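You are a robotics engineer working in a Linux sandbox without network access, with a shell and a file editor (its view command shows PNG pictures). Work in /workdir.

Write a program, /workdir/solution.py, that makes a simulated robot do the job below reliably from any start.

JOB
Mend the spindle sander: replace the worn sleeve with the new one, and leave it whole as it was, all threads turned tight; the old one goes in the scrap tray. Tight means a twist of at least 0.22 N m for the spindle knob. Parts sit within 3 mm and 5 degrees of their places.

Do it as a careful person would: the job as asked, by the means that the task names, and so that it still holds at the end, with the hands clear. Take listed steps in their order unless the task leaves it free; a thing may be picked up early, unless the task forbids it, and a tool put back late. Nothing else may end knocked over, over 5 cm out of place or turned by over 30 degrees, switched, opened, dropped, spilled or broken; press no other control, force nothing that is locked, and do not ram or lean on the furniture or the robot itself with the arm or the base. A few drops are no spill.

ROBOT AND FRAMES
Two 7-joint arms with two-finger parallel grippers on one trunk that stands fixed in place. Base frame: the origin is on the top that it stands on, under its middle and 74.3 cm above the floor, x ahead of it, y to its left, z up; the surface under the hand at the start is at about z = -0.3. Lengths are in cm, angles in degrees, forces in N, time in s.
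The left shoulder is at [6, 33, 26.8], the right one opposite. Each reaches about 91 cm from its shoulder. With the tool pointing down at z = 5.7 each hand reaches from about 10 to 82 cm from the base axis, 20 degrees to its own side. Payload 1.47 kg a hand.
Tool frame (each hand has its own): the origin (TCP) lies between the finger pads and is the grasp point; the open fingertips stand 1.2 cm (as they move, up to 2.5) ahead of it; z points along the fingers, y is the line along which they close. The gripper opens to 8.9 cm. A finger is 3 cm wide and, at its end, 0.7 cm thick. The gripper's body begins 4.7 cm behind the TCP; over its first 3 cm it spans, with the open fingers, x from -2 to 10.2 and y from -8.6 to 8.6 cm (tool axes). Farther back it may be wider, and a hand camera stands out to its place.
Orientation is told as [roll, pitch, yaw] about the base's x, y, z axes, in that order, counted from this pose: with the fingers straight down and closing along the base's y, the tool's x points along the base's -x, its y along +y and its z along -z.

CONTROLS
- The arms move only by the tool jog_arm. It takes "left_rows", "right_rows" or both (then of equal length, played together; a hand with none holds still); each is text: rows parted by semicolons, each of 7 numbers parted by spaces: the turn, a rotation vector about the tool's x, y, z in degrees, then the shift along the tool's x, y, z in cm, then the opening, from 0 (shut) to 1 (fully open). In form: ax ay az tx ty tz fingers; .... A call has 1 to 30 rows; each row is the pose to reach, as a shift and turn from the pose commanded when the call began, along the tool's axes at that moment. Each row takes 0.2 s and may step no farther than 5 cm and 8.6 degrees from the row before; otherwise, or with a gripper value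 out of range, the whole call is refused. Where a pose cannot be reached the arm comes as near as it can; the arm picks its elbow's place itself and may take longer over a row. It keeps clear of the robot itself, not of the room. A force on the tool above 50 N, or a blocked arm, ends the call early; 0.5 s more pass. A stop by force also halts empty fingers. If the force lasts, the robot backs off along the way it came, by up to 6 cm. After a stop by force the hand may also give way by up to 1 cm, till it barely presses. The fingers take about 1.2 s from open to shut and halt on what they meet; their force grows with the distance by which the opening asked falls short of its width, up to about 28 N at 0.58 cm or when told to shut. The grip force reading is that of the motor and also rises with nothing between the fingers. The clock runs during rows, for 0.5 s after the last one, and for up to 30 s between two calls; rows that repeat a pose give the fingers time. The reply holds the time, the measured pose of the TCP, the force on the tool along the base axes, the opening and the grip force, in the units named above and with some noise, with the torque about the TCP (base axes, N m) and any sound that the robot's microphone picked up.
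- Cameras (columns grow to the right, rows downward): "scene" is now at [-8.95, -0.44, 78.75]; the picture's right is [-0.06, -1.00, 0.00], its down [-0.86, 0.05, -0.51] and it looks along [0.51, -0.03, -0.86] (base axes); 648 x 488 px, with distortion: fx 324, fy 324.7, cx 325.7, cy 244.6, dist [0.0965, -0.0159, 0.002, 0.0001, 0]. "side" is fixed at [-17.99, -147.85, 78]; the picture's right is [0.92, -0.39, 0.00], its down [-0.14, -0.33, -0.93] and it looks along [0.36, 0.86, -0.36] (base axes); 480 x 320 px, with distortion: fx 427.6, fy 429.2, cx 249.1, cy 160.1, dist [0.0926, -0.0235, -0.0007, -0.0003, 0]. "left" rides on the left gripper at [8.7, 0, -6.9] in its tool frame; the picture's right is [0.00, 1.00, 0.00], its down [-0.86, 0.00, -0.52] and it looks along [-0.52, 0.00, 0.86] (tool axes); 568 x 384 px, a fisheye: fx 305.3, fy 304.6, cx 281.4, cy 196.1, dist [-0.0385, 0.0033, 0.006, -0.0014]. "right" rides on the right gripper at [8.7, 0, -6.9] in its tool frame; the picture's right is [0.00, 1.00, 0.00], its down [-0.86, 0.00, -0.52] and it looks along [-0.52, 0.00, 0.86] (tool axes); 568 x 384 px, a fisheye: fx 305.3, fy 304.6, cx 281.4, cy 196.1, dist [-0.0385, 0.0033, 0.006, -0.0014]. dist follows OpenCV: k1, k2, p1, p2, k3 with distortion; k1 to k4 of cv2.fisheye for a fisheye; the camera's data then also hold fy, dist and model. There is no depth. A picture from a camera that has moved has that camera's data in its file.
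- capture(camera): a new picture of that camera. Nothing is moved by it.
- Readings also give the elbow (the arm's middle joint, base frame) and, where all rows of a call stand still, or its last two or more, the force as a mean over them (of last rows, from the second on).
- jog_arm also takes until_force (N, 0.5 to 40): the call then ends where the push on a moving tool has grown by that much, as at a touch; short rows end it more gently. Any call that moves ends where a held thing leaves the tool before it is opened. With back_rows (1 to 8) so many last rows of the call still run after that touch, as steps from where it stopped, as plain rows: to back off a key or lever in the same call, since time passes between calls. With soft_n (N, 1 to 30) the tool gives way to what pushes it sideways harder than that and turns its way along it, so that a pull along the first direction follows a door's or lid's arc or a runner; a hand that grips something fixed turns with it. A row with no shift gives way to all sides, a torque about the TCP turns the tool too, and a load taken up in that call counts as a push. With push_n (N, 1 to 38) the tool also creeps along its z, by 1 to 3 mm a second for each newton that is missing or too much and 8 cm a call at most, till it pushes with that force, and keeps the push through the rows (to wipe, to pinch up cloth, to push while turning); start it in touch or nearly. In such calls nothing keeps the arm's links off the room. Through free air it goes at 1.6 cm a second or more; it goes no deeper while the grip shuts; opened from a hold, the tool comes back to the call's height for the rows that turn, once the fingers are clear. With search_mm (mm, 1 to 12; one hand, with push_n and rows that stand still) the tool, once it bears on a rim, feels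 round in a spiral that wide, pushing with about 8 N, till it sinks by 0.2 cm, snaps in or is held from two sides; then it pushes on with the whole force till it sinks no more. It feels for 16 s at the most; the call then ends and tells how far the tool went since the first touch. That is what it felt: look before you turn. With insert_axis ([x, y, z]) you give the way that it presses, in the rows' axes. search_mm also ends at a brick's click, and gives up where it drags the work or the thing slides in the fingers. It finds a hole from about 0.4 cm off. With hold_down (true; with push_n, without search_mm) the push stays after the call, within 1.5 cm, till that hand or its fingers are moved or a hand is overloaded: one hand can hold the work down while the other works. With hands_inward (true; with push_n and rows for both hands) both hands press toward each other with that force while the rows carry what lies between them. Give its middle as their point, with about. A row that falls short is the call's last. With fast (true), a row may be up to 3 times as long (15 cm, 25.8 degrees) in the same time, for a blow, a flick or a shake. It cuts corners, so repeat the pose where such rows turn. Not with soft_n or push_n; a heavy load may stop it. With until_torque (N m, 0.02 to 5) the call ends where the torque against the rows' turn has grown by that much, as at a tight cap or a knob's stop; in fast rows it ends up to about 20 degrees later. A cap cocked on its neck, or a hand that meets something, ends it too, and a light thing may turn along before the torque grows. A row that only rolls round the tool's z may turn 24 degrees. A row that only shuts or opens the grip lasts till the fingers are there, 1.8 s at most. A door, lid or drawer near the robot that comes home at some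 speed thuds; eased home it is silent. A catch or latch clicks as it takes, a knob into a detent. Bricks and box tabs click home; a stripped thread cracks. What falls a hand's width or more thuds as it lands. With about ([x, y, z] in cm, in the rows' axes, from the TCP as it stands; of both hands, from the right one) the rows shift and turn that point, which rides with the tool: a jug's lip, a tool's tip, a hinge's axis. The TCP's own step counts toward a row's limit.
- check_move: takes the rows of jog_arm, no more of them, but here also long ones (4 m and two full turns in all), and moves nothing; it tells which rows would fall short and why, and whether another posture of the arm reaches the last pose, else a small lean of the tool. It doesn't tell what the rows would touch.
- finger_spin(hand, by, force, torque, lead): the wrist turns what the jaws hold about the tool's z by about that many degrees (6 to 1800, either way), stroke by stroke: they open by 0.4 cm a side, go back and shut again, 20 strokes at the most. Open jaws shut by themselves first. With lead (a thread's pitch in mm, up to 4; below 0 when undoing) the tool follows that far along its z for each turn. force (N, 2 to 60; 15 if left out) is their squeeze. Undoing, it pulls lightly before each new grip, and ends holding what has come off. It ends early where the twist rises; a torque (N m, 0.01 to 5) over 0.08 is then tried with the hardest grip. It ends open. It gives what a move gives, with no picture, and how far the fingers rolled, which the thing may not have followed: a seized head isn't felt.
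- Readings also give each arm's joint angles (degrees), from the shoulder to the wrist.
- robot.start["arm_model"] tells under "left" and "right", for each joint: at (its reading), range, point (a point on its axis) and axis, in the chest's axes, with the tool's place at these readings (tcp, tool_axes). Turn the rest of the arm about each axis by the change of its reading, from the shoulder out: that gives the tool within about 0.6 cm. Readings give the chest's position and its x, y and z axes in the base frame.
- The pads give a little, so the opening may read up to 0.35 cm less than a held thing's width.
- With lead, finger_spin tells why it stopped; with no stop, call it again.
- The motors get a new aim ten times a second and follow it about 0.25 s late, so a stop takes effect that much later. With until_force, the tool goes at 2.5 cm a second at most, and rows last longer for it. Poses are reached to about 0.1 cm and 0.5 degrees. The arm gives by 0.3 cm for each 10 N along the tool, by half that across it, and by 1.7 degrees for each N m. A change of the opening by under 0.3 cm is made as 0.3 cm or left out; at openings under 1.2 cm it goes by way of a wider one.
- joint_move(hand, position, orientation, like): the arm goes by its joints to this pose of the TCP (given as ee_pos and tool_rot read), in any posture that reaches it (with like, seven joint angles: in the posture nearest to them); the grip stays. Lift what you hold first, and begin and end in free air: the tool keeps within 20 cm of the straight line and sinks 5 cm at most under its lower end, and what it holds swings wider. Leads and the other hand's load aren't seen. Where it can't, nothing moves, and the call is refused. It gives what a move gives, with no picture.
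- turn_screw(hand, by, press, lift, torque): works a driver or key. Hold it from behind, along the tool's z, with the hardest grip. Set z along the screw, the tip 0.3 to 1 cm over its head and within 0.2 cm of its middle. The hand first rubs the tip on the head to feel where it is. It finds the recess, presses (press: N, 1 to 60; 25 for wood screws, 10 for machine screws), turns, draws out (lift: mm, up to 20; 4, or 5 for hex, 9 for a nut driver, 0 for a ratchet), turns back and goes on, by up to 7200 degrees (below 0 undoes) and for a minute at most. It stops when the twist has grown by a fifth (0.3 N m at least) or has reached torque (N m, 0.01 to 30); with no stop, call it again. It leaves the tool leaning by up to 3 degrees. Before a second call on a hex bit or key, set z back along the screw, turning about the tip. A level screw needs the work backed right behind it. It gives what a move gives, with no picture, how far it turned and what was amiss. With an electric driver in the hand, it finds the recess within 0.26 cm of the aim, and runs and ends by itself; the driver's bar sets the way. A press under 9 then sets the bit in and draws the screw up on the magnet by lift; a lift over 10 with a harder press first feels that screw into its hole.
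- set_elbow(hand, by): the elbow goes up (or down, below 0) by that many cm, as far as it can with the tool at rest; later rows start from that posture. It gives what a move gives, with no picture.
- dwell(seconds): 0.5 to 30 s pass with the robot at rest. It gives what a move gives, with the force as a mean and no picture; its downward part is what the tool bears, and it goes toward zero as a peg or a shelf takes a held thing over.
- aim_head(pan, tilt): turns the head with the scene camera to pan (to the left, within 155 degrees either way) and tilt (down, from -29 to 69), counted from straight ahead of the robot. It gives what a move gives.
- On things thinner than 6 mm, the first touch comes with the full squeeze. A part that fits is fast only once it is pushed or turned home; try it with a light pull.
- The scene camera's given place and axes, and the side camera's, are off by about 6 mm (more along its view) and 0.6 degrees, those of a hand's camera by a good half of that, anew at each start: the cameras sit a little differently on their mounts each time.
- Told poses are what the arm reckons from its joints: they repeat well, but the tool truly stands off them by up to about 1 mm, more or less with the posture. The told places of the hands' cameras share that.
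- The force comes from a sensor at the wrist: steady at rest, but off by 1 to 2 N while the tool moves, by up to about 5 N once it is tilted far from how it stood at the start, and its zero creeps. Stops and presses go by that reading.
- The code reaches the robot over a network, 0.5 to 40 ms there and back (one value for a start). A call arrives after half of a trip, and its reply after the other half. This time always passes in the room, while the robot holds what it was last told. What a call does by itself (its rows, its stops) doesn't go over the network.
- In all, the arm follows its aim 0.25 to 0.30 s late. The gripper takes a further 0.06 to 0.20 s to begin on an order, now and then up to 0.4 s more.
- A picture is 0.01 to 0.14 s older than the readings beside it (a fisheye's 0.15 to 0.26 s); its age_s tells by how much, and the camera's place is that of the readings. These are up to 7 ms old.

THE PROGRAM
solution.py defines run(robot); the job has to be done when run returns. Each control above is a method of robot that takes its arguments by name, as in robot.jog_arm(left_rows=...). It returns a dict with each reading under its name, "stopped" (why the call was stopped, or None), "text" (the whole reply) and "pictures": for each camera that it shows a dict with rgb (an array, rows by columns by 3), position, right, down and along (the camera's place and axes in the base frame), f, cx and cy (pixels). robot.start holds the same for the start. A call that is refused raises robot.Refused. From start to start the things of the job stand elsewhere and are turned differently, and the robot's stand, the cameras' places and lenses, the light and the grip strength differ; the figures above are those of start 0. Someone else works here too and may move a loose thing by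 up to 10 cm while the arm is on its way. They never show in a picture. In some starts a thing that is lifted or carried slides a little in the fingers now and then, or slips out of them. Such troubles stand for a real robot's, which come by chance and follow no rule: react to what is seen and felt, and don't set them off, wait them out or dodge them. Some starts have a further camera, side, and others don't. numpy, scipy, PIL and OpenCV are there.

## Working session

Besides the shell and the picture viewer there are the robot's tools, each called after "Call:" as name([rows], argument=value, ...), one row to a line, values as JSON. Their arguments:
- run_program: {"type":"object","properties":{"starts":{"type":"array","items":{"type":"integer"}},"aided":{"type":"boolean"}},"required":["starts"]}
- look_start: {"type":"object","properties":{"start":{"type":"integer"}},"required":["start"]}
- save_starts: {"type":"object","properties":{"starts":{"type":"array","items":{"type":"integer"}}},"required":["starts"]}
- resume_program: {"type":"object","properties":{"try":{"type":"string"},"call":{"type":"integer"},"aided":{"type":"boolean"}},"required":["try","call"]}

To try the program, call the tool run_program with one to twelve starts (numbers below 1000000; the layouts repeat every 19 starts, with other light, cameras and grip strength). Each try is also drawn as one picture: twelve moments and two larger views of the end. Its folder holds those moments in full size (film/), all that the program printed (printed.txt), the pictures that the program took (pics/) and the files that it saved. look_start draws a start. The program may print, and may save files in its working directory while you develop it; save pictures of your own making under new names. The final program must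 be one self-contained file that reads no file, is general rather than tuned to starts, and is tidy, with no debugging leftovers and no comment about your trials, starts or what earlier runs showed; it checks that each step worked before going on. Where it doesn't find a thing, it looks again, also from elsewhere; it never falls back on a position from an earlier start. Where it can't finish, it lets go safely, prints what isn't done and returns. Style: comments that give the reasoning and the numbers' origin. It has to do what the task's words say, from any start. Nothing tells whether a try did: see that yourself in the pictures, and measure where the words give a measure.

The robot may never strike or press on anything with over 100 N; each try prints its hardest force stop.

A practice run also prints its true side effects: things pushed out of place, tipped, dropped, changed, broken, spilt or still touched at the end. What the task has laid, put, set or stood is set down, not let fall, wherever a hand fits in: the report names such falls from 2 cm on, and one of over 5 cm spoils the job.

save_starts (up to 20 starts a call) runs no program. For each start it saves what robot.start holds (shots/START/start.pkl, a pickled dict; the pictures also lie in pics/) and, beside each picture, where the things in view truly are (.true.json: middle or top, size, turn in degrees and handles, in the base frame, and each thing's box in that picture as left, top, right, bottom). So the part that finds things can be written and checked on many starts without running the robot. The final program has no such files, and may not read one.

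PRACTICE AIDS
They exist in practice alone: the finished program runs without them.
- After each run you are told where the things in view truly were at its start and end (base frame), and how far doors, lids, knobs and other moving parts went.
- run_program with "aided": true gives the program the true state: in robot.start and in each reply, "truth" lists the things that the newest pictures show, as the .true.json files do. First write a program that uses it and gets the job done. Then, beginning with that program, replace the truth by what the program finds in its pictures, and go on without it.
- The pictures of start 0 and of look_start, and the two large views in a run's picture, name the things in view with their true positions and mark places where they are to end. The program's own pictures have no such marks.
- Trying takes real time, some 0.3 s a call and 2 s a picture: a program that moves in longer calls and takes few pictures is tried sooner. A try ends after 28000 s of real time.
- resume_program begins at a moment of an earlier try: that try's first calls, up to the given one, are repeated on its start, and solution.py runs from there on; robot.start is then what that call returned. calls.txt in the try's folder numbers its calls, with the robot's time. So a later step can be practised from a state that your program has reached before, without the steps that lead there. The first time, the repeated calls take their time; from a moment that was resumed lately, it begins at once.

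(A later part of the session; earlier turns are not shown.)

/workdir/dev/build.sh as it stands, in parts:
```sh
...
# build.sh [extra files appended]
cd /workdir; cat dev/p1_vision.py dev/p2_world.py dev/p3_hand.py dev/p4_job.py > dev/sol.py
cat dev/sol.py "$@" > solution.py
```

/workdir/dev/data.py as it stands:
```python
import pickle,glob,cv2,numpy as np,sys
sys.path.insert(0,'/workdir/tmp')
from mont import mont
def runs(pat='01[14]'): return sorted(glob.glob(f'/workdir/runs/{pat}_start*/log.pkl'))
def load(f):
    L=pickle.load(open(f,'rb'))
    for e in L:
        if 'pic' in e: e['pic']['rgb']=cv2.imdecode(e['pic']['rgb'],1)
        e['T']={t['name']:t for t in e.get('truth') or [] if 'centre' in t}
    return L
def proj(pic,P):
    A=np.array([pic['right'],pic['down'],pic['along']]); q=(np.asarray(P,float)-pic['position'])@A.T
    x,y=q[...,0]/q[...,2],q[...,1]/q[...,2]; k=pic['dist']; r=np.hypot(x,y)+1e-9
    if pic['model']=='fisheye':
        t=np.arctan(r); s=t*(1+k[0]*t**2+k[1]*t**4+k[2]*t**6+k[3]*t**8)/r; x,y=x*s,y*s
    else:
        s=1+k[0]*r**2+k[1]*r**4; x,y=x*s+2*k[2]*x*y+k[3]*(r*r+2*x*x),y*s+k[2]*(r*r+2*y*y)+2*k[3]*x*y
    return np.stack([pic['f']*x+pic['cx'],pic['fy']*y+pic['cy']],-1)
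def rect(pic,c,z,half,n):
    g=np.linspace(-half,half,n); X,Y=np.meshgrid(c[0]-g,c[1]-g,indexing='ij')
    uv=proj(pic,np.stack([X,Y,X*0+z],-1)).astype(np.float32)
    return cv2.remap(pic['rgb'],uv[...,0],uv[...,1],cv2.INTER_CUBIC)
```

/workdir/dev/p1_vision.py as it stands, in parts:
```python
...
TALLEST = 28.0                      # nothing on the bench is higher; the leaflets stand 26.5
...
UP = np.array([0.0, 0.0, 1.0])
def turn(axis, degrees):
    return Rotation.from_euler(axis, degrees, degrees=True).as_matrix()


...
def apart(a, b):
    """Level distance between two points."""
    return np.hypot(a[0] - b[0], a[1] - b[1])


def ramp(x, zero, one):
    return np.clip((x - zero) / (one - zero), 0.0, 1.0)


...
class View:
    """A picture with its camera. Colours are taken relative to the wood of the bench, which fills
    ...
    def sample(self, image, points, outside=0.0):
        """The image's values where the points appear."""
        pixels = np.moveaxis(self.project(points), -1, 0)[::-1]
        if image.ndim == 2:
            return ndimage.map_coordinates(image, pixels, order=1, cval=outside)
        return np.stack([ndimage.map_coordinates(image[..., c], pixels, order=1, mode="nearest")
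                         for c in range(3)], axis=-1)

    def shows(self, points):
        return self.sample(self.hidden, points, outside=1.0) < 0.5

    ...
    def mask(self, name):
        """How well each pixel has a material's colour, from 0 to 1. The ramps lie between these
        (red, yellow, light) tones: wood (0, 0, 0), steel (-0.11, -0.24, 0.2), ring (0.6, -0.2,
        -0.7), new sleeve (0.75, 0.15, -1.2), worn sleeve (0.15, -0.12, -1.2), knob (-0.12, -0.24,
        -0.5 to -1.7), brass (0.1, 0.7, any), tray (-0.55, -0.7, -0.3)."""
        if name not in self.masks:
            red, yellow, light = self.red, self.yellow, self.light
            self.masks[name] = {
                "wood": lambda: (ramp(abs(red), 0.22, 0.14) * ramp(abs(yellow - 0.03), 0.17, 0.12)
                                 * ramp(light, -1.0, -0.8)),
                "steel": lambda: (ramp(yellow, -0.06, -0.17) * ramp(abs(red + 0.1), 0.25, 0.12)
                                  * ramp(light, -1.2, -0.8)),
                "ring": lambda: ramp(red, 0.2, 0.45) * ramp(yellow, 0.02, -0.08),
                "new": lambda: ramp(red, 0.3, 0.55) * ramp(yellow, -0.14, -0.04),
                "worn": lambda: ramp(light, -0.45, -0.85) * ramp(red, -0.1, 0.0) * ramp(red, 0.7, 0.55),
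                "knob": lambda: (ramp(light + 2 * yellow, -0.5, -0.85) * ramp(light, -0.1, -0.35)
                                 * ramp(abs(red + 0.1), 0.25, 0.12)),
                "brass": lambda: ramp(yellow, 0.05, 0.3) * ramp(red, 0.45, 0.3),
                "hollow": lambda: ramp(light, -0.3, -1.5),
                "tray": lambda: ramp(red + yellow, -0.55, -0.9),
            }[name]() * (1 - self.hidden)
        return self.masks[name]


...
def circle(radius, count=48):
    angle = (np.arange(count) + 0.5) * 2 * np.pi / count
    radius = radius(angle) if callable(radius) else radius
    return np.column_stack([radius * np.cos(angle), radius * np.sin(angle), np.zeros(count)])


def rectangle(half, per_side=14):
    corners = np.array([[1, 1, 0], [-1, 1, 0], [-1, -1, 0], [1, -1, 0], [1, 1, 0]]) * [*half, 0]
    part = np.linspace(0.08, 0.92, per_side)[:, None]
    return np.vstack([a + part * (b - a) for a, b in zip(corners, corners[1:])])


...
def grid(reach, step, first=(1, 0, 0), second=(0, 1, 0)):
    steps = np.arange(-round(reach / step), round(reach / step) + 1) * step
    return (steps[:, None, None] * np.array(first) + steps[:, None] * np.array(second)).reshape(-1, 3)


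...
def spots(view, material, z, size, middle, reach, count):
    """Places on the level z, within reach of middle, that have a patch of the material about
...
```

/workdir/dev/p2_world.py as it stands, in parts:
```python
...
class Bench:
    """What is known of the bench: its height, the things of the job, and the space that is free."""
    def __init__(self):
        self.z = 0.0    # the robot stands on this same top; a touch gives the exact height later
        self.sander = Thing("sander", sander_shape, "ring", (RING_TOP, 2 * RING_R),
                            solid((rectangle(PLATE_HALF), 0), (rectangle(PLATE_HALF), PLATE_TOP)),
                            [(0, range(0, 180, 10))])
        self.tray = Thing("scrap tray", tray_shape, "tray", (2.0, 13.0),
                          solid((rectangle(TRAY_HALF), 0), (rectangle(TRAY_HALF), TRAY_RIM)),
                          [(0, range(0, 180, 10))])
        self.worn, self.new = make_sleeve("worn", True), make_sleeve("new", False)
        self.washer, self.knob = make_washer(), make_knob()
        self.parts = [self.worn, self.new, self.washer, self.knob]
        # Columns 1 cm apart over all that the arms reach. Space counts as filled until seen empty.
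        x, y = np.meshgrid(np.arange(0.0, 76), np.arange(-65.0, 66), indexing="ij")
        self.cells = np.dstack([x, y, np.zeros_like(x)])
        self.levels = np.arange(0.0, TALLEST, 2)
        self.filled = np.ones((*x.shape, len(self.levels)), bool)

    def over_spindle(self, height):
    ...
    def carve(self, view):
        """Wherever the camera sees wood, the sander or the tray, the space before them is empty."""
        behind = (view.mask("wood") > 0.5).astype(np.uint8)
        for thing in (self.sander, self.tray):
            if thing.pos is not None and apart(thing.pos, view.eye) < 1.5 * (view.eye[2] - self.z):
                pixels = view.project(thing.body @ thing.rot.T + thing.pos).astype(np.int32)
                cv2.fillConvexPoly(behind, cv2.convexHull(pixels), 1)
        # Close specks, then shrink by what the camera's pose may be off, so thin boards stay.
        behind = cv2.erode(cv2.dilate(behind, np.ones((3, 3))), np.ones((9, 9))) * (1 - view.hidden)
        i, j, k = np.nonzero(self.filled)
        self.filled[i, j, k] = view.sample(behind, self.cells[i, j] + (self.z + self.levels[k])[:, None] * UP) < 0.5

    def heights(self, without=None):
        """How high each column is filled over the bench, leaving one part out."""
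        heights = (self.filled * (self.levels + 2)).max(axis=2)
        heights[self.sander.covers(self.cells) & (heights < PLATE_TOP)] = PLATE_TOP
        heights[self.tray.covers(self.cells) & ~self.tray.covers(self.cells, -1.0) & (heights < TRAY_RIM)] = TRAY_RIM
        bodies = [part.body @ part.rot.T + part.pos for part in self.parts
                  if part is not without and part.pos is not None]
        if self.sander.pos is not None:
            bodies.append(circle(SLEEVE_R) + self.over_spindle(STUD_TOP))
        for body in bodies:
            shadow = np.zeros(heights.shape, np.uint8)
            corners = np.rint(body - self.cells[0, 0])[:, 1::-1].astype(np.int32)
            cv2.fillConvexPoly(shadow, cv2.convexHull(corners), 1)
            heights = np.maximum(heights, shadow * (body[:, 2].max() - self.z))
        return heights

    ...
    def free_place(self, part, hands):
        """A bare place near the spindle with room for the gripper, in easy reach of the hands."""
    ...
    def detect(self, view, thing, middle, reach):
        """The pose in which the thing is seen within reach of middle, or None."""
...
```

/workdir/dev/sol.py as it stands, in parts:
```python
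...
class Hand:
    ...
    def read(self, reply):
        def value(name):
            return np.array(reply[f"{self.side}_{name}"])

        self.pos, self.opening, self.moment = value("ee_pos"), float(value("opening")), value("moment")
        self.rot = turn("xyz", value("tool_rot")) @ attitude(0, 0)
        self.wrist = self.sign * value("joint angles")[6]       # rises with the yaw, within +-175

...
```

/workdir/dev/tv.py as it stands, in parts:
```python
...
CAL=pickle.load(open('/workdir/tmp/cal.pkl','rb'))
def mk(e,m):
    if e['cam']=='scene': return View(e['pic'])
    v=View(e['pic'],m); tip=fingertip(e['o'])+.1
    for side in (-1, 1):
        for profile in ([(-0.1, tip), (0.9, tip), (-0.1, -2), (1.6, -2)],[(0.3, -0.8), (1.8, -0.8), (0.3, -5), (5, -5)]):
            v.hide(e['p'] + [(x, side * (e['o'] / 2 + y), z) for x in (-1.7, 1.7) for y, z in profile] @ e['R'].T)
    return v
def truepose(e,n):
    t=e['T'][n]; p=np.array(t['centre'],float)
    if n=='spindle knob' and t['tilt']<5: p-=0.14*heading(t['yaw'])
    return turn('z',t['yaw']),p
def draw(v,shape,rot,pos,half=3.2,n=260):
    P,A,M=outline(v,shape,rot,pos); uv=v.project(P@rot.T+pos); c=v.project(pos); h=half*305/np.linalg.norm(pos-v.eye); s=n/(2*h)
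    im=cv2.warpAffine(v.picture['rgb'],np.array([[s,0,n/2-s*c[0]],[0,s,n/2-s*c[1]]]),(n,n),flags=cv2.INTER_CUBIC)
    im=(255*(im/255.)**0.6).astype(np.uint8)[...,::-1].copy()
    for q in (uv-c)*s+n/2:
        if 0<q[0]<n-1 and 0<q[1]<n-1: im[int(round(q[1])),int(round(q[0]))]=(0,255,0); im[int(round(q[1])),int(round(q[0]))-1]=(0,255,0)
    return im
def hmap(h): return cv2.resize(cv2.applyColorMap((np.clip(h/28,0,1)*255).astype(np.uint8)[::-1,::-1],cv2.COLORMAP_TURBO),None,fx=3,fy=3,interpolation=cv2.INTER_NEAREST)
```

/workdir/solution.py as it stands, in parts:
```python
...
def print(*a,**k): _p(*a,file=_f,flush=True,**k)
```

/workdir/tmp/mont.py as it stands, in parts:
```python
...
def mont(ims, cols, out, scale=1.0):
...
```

View /workdir/tmp/m.png

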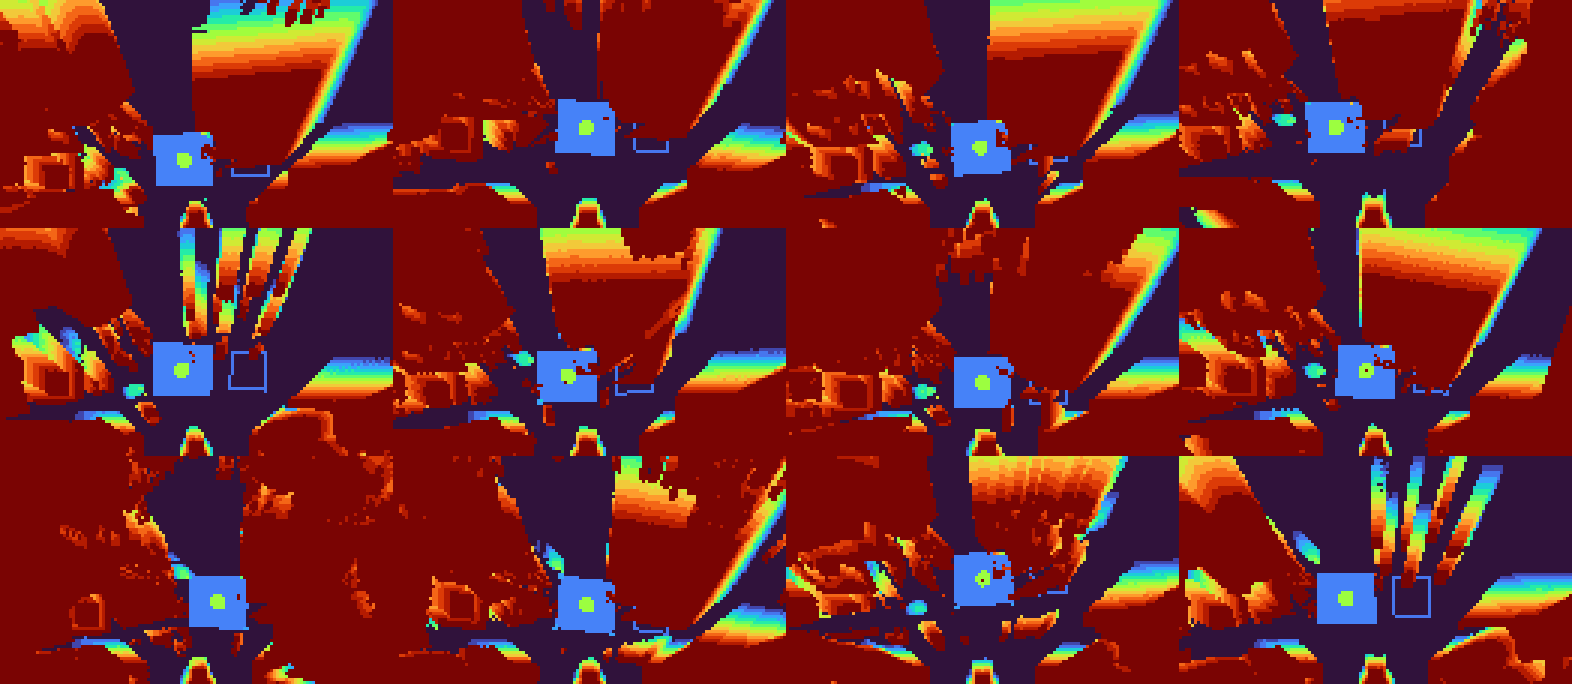

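```bash
cd /workdir && cat > tmp/t10.py <<'E'
import sys; sys.path.insert(0,'dev')
from tv import *
ims=[]
for f in runs():
    L=load(f); m,c,_=CAL[f]; B=Bench(); B.z=c[2]
    n=int(f.split('start')[1].split('/')[0]); sc=View(pickle.load(open(f'shots/{n}/start.pkl','rb'))['pictures']['scene'])
    for t in (B.sander,B.tray): t.rot,t.pos=B.detect(mk(L[1],m),t,(30,0),50)
    B.carve(sc)
    for e in L[:5]: B.carve(mk(e,m))
    B.filled=np.logical_and.accumulate(B.filled,axis=2)
    ims.append(hmap(B.heights()))
    lf=np.array(L[0]['T']['leaflet']['centre'])+grid(8,1,(0,1,0),(0,0,1))
    print(n,[ [np.percentile(v.sample(a,lf)[v.shows(lf)],[50,90]).round(2).tolist() for a in (v.red,v.yellow,v.light)] for v in (sc,mk(L[1],m))])
    if n in (11,6): ims+= [cv2.resize((v.mask('wood')*255).astype(np.uint8),(393,228)) for v in (sc,mk(L[1],m))]
mont(ims[:16],4,'tmp/m.png')
E
python3 tmp/t10.py
```

```text
1 [[[-0.06, -0.04], [-0.15, -0.14], [-0.12, 0.03]], [[-0.07, -0.07], [-0.17, -0.16], [0.12, 0.12]]]
2 [[[-0.05, -0.03], [-0.14, -0.12], [-0.29, -0.16]], [[-0.06, -0.06], [-0.15, -0.15], [-0.03, -0.02]]]
3 [[[-0.07, -0.05], [-0.14, -0.12], [-0.33, -0.13]], [[-0.07, -0.06], [-0.16, -0.15], [0.06, 0.07]]]
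10 [[[-0.06, -0.04], [-0.12, -0.09], [-0.54, -0.31]], [[-0.05, -0.05], [-0.14, -0.12], [-0.11, -0.09]]]
11 [[[-0.01, 0.01], [-0.12, -0.1], [-0.11, -0.0]], [[-0.03, -0.03], [-0.16, -0.13], [-0.12, -0.09]]]
13 [[[-0.05, -0.03], [-0.14, -0.13], [-0.3, -0.15]], [[-0.05, -0.02], [-0.15, -0.12], [-0.03, 0.02]]]
14 [[[-0.06, -0.03], [-0.13, -0.12], [-0.35, -0.24]], [[-0.06, -0.05], [-0.15, -0.12], [-0.28, -0.14]]]
15 [[[-0.05, -0.03], [-0.14, -0.13], [-0.4, -0.12]], [[-0.05, -0.04], [-0.14, -0.12], [-0.03, 0.05]]]
16 [[[-0.06, -0.03], [-0.14, -0.12], [-0.19, -0.06]], [[-0.07, -0.06], [-0.15, -0.14], [0.03, 0.08]]]
4 [[[-0.05, -0.01], [-0.13, -0.11], [-0.37, -0.07]], [[-0.05, -0.04], [-0.14, -0.13], [-0.12, -0.06]]]
5 [[[-0.02, -0.0], [-0.12, -0.1], [-0.04, 0.06]], [[-0.05, -0.04], [-0.15, -0.14], [-0.04, -0.01]]]Traceback (most recent call last):
  File "/workdir/tmp/t10.py", line 13, in <module>
    print(n,[ [np.percentile(v.sample(a,lf)[v.shows(lf)],[50,90]).round(2).tolist() for a in (v.red,v.yellow,v.light)] for v in (sc,mk(L[1],m))])
               ~~~~~~~~~~~~~^^^^^^^^^^^^^^^^^^^^^^^^^^^^^^^^^^^^^
    return _quantile_unchecked(
        a, q, axis, out, overwrite_input, method, keepdims, weights)
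    return _ureduce(a,
                    func=_quantile_ureduce_func,
    ...<5 lines>...
                    overwrite_input=overwrite_input,
                    method=method)
    r = func(a, **kwargs)
    result = _quantile(arr,
                       quantiles=q,
    ...<2 lines>...
                       out=out,
                       weights=wgt)
    slices_having_nans = np.isnan(arr[-1, ...])
                                  ~~~^^^^^^^^^
IndexError: index -1 is out of bounds for axis 0 with size 0
```

View /workdir/tmp/m.png

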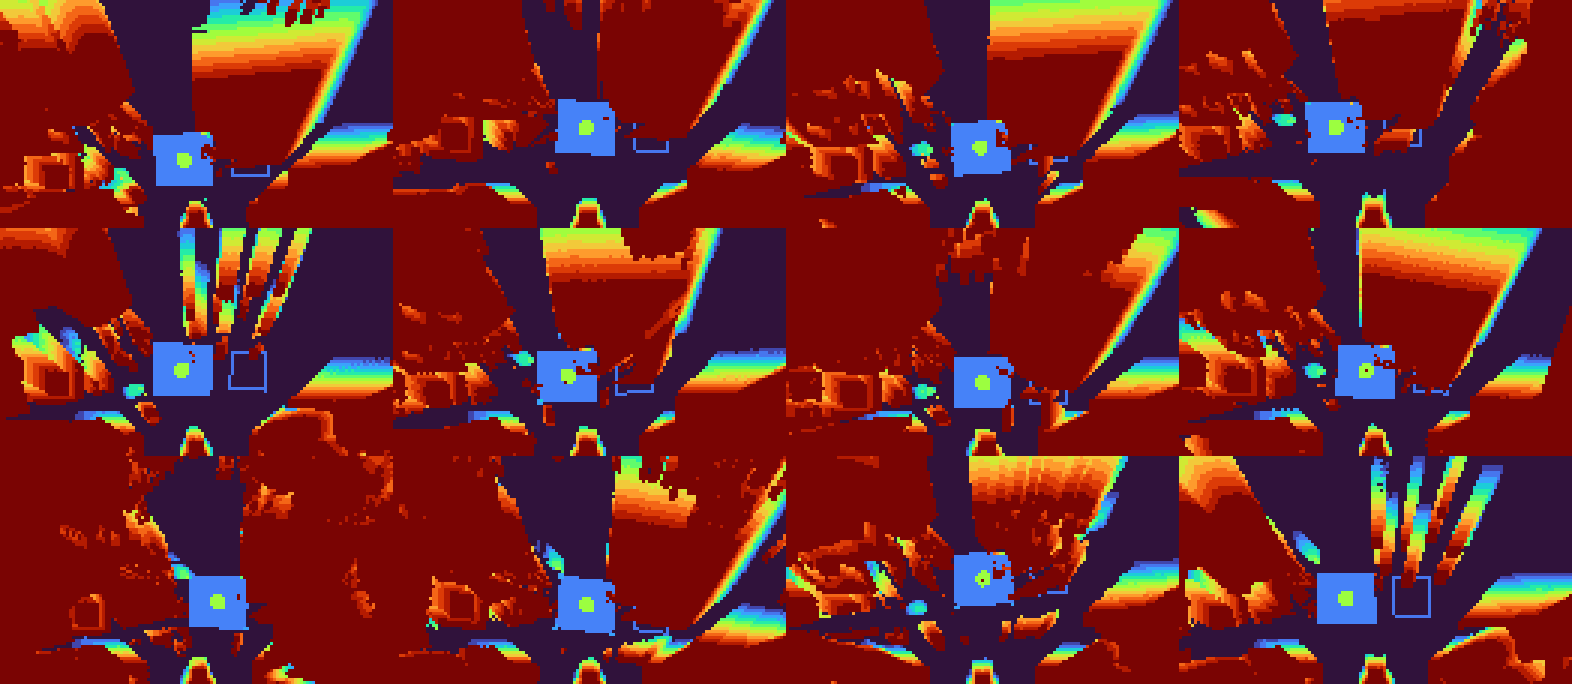

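```bash
cd /workdir && python3 - <<'E'
s=open('dev/p1_vision.py').read()
s=s.replace("ramp(abs(yellow - 0.03), 0.17, 0.12)","ramp(abs(yellow - 0.06), 0.14, 0.11)")
s=s.replace("wood (0, 0, 0), steel","wood (0, 0, 0), paper (-0.05, -0.13, 0), steel")
open('dev/p1_vision.py','w').write(s)
s=open('dev/p2_world.py').read()
s=s.replace('''        # Columns 1 cm apart over all that the arms reach. Space counts as filled until seen empty.
''','''        # Columns 1 cm apart over all that the arms reach, each filled up to where it is seen empty.
''')
s=s.replace('''        self.levels = np.arange(0.0, TALLEST, 2)
        self.filled = np.ones((*x.shape, len(self.levels)), bool)
''','''        self.filled = np.full(x.shape, TALLEST)
''')
s=s.replace('''        i, j, k = np.nonzero(self.filled)
        self.filled[i, j, k] = view.sample(behind, self.cells[i, j] + (self.z + self.levels[k])[:, None] * UP) < 0.5
''','''        for level in np.arange(0.0, TALLEST, 1.5):
            higher = self.filled > level
            empty = view.sample(behind, self.cells[higher] + (self.z + level) * UP) > 0.5
            self.filled[higher] = np.where(empty, level, self.filled[higher])
''')
s=s.replace("heights = (self.filled * (self.levels + 2)).max(axis=2)","heights = self.filled.copy()")
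open('dev/p2_world.py','w').write(s)
E
cat dev/p[1-4]*.py > dev/sol.py
cat > tmp/t10.py <<'E'
import sys; sys.path.insert(0,'dev')
from tv import *
ims=[]
class H: shoulder=np.array([6,33,26.8])
for f in runs():
    L=load(f); m,c,_=CAL[f]; B=Bench(); B.z=c[2]
    n=int(f.split('start')[1].split('/')[0]); sc=View(pickle.load(open(f'shots/{n}/start.pkl','rb'))['pictures']['scene'])
    for t in (B.sander,B.tray): t.rot,t.pos=B.detect(mk(L[1],m),t,(30,0),50)
    B.new.rot,B.new.pos=B.detect(sc,B.new,(30,0),50)
    B.carve(sc)
    for e in L[:5]: B.carve(mk(e,m))
    for t in (B.knob,B.washer): t.pos=B.free_place(t,[H])+t.half*UP
    im=hmap(B.heights()); ims.append(im)
    for t in (B.knob,B.washer): cv2.circle(im,(int((65.5-t.pos[1])*3),int((75.5-t.pos[0])*3)),7,(255,255,255),1)
    lf=L[0]['T']['leaflet']; P=rectangle(np.array(lf['size'][:2])/2,30)@turn('z',lf['yaw']).T+lf['centre']
    for p in P: cv2.circle(im,(int((65.5-p[1])*3),int((75.5-p[0])*3)),1,(255,255,255),-1)
L=load('runs/014_start8/log.pkl'); ims.append(cv2.resize([e for e in L if e['tag']=='far spindle knob'][-1]['pic']['rgb'][60:200,160:400,::-1],(393,228)))
mont(ims[:16],4,'tmp/m.png')
E
python3 tmp/t10.py
```

```text
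(no output)
```

View /workdir/tmp/m.png

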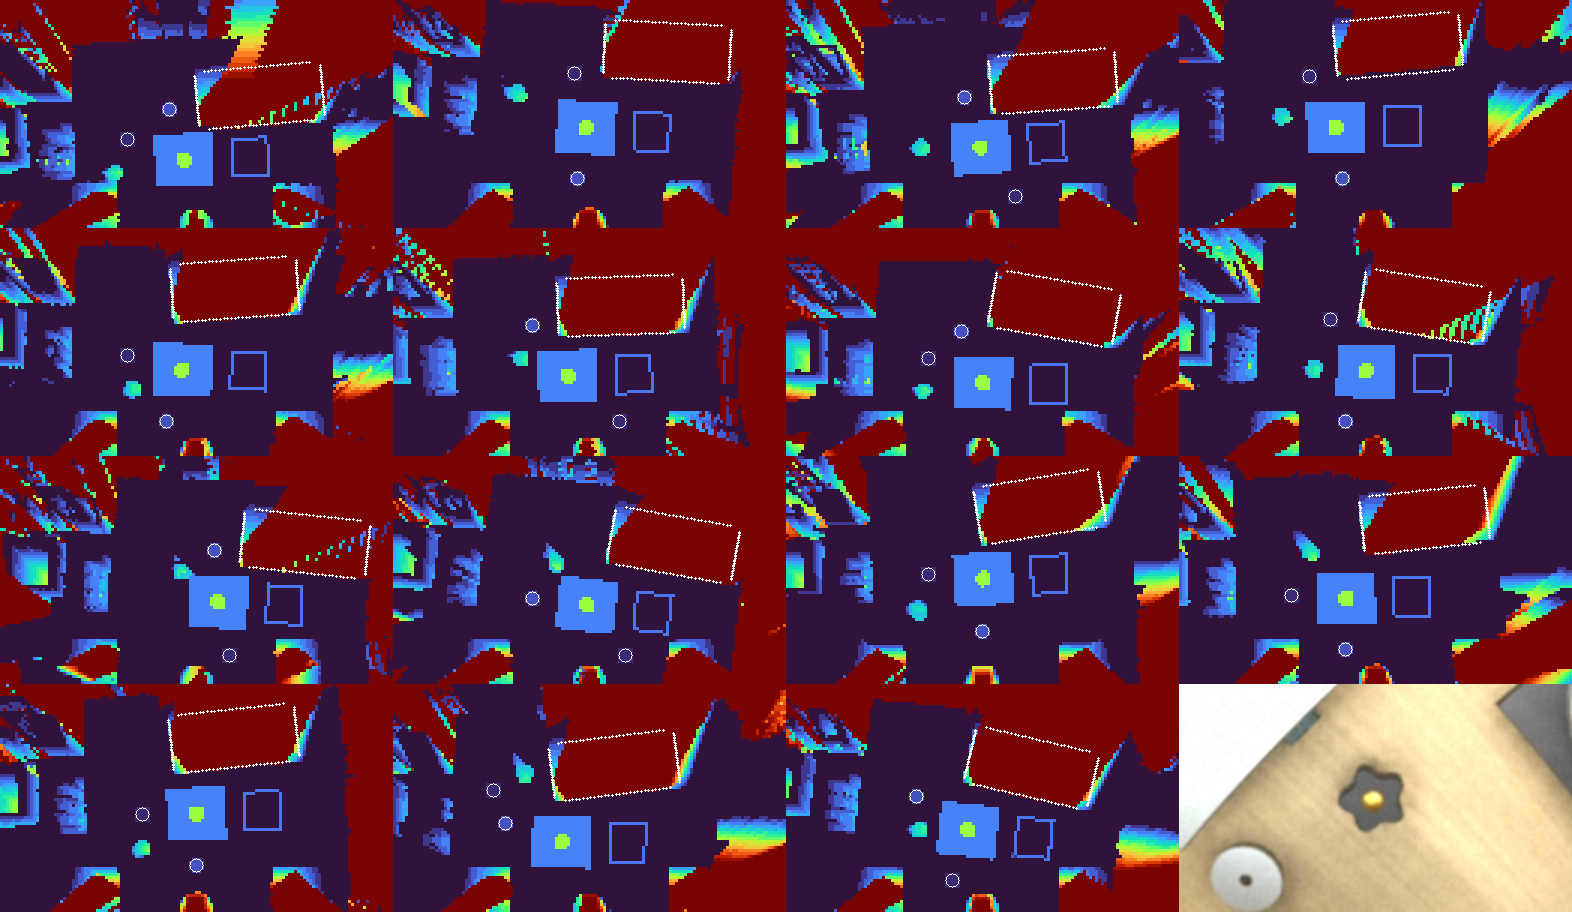

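```bash
cd /workdir && cat > tmp/t11.py <<'E'
import sys; sys.path.insert(0,'dev')
from tv import *
ims=[]; sol.SURELY_SEEN=2
M=[]
om=Bench.match
def match(view,thing,rots,pos):
    r=om(view,thing,rots,pos); M.append(r); return r
Bench.match=staticmethod(match)
for f in runs():
    L=load(f); m,c,_=CAL[f]; B=Bench(); B.z=c[2]
    for t in (B.sander,B.tray): t.rot,t.pos=B.detect(mk(L[1],m),t,(30,0),50)
    for n,t in (('drum washer',B.washer),('spindle knob',B.knob)):
        E=[e for e in L if e['tag']=='far '+n]
        e=E[-1]; R,p=truepose(e,n); M.clear(); v=mk(e,m); r=B.detect(v,t,p,30)
        s,rot,pos=max([x for x in M if apart(x[2],p)>3],key=lambda x:x[0])
        if s>0.4: ims.append(draw(v,t.shape,rot,pos,5,200)); print(f[18:25],n,round(s,2))
        if 'start8' in f:
            P=circle(1.2)+p+t.half*UP; print(n,[np.median(v.sample(a,P)).round(2) for a in (v.red,v.yellow,v.light,v.mask(t.material))],[round(apart(q,p),1) for q in spots(v,t.material,B.z+t.patch[0],t.patch[1],p,30,14)])
            ims.append(cv2.resize((v.mask(t.material)*255).astype(np.uint8),(200,200)))
mont(ims,8,'tmp/m.png')
E
python3 tmp/t11.py
```

```text
start1/ drum washer 0.58
start2/ drum washer 0.41
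start11 spindle knob 0.57
start4/ spindle knob 0.45
start5/ drum washer 0.71
start7/ spindle knob 0.56
drum washer [np.float32(-0.12), np.float32(-0.29), np.float32(0.22), np.float32(1.0)] [np.float64(0.0), np.float64(10.3), np.float64(17.0), np.float64(19.2), np.float64(22.3), np.float64(8.0), np.float64(27.2), np.float64(17.4), np.float64(25.8), np.float64(8.0), np.float64(25.5), np.float64(14.1), np.float64(28.9)]
spindle knob [np.float32(-0.12), np.float32(-0.26), np.float32(-0.58), np.float32(1.0)] [np.float64(24.4), np.float64(10.8), np.float64(15.2), np.float64(21.3), np.float64(0.0), np.float64(6.0), np.float64(22.5), np.float64(25.5), np.float64(20.2)]
start9/ spindle knob 0.41
```

View /workdir/tmp/m.png

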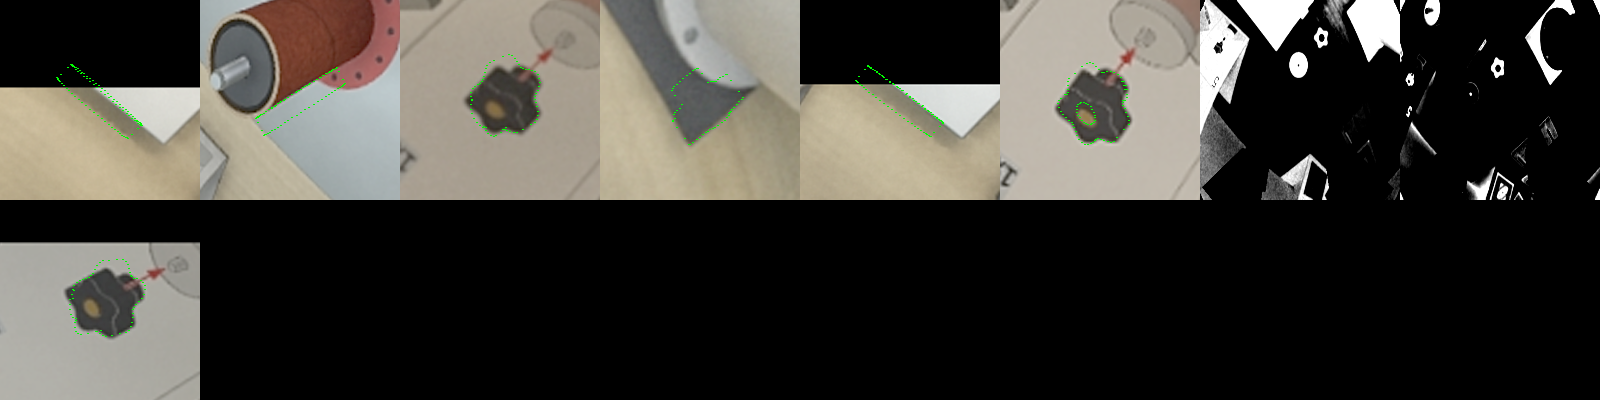

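```bash
cd /workdir && cat dev/e8.py; cut -c1-260 runs/010_start0/printed.txt | head -40
```

```text
def run(robot):
    r=robot.dwell(seconds=0.5); robot.start.update(r)
    L,R=Arm(robot,'left'),Arm(robot,'right'); L.grip=0
    def T(*names):
        r=L.look()
        for n in names: print('     ',list({k:v for k,v in (truth(r,n) or {}).items() if k!='size'}.values()))
        return r
    def X(): return [l for l in L.r['text'].split('\n') if not l.startswith(('left','right','chest','head','time_s'))] or ''
    L.raw([[0,0,10*(i+1),0,0,0,0] for i in range(9)]); L.show('90')
    L.raw([[0,0,3*(i+1),0,0,0,0] for i in range(30)],until_torque=0.15); L.show('slow'); T('spindle knob')
    for i in range(14):
        L.raw([[0,0,1.5,0,0,0,0]]*3); print(L.rpy[2],L.m[2],X(),end=' | ')
        if L.m[2]>0.45: break
    T('spindle knob')
    L.take(robot.dwell(seconds=3)); print('dwell',L.m)
    L.fingers(0.56); T('spindle knob'); L.fingers(0); print('regrip',L.m)
    for i in range(12):
        L.raw([[0,0,-1,0,0,0,0]]*3); print(L.rpy[2],L.m[2],X(),end=' | ')
    T('spindle knob')
    for i in range(30):
        L.raw([[0,0,2,0,0,0,0]]*3); print(L.rpy[2],L.m[2],L.opening,X(),end=' | ')
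        if i%10==9: T('spindle knob')
90             t=486.7 p=[33.89  0.41 15.97] rpy=[ -0.2  -0.4 -94.9] f=[-3.5  0.5  0.3] m=[-0.1  -0.13  0.51] o=3.8 gf=27.9 q7=91.1 stop= []
slow           t=488.7 p=[33.77  0.46 15.93] rpy=[  -0.2   -0.5 -113.4] f=[0.5 2.5 0.6] m=[ 0.02  0.2  -0.31] o=3.72 gf=28.0 q7=74.2 stop=stopped in row 8 (left hand): the torque grew by the amount asked; the commanded pose is n []
      ['spindle knob', [34.1, 0.6, 14.0], 15.0, 0, [12.8, 15.3]]
-113.6 0.49  |       ['spindle knob', [34.1, 0.6, 14.0], 14.0, 0, [12.8, 15.3]]
dwell [-0.35 -0.38  0.37]
      ['spindle knob', [34.1, 0.6, 14.0], 14.0, 0, [12.8, 15.3]]
regrip [-0.34 -0.27  0.23]
-113.5 -0.11  | -112.7 -0.25  | -111.9 -0.05  | -110.9 -0.17  | -110.0 -0.3  | -109.0 -0.39  | -108.2 -0.3  | -107.1 -0.35  | -106.1 -0.44  | -105.2 -0.32  | -104.3 -0.48  | -103.0 -0.49  |       ['spindle knob', [34.1, 0.6, 14.0], 20.0, 0, [12.8, 15.3]]
-103.9 0.02 3.72  | -106.1 0.08 3.67  | -107.6 0.57 3.72  | -109.4 0.43 3.72  | -111.4 0.45 3.76  | -113.4 0.5 3.76  | -115.7 0.46 3.76  | -117.6 0.57 3.8  | -119.5 0.41 3.8  | -121.5 0.45 3.8  |       ['spindle knob', [34.1, 0.6, 14.0], 17.0, 0, [12.8, 15.3]]
-123.5 0.37 3.8  | -125.6 0.35 3.8  | -127.8 0.39 3.8  | -130.0 0.3 3.8  | -131.9 0.3 3.8  | -134.0 0.49 3.8  | -135.9 0.5 3.8  | -137.6 0.43 3.8  | -139.8 0.33 3.8  | -141.9 0.27 3.76  |       ['spindle knob', [34.1, 0.6, 14.0], 14.0, 0, [12.8, 15.3]]
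-143.9 0.34 3.76  | -145.9 0.22 3.72  | -147.7 0.42 3.67  | -149.3 0.71 3.72  | -151.5 0.5 3.72  | -153.2 0.66 3.72  | -155.4 0.41 3.76  | -157.6 0.63 3.76  | -159.4 0.68 3.8  | -161.4 0.59 3.8  |       ['spindle knob', [34.1, 0.6, 14.0], 11.0, 0, [12.8, 15.3]
```

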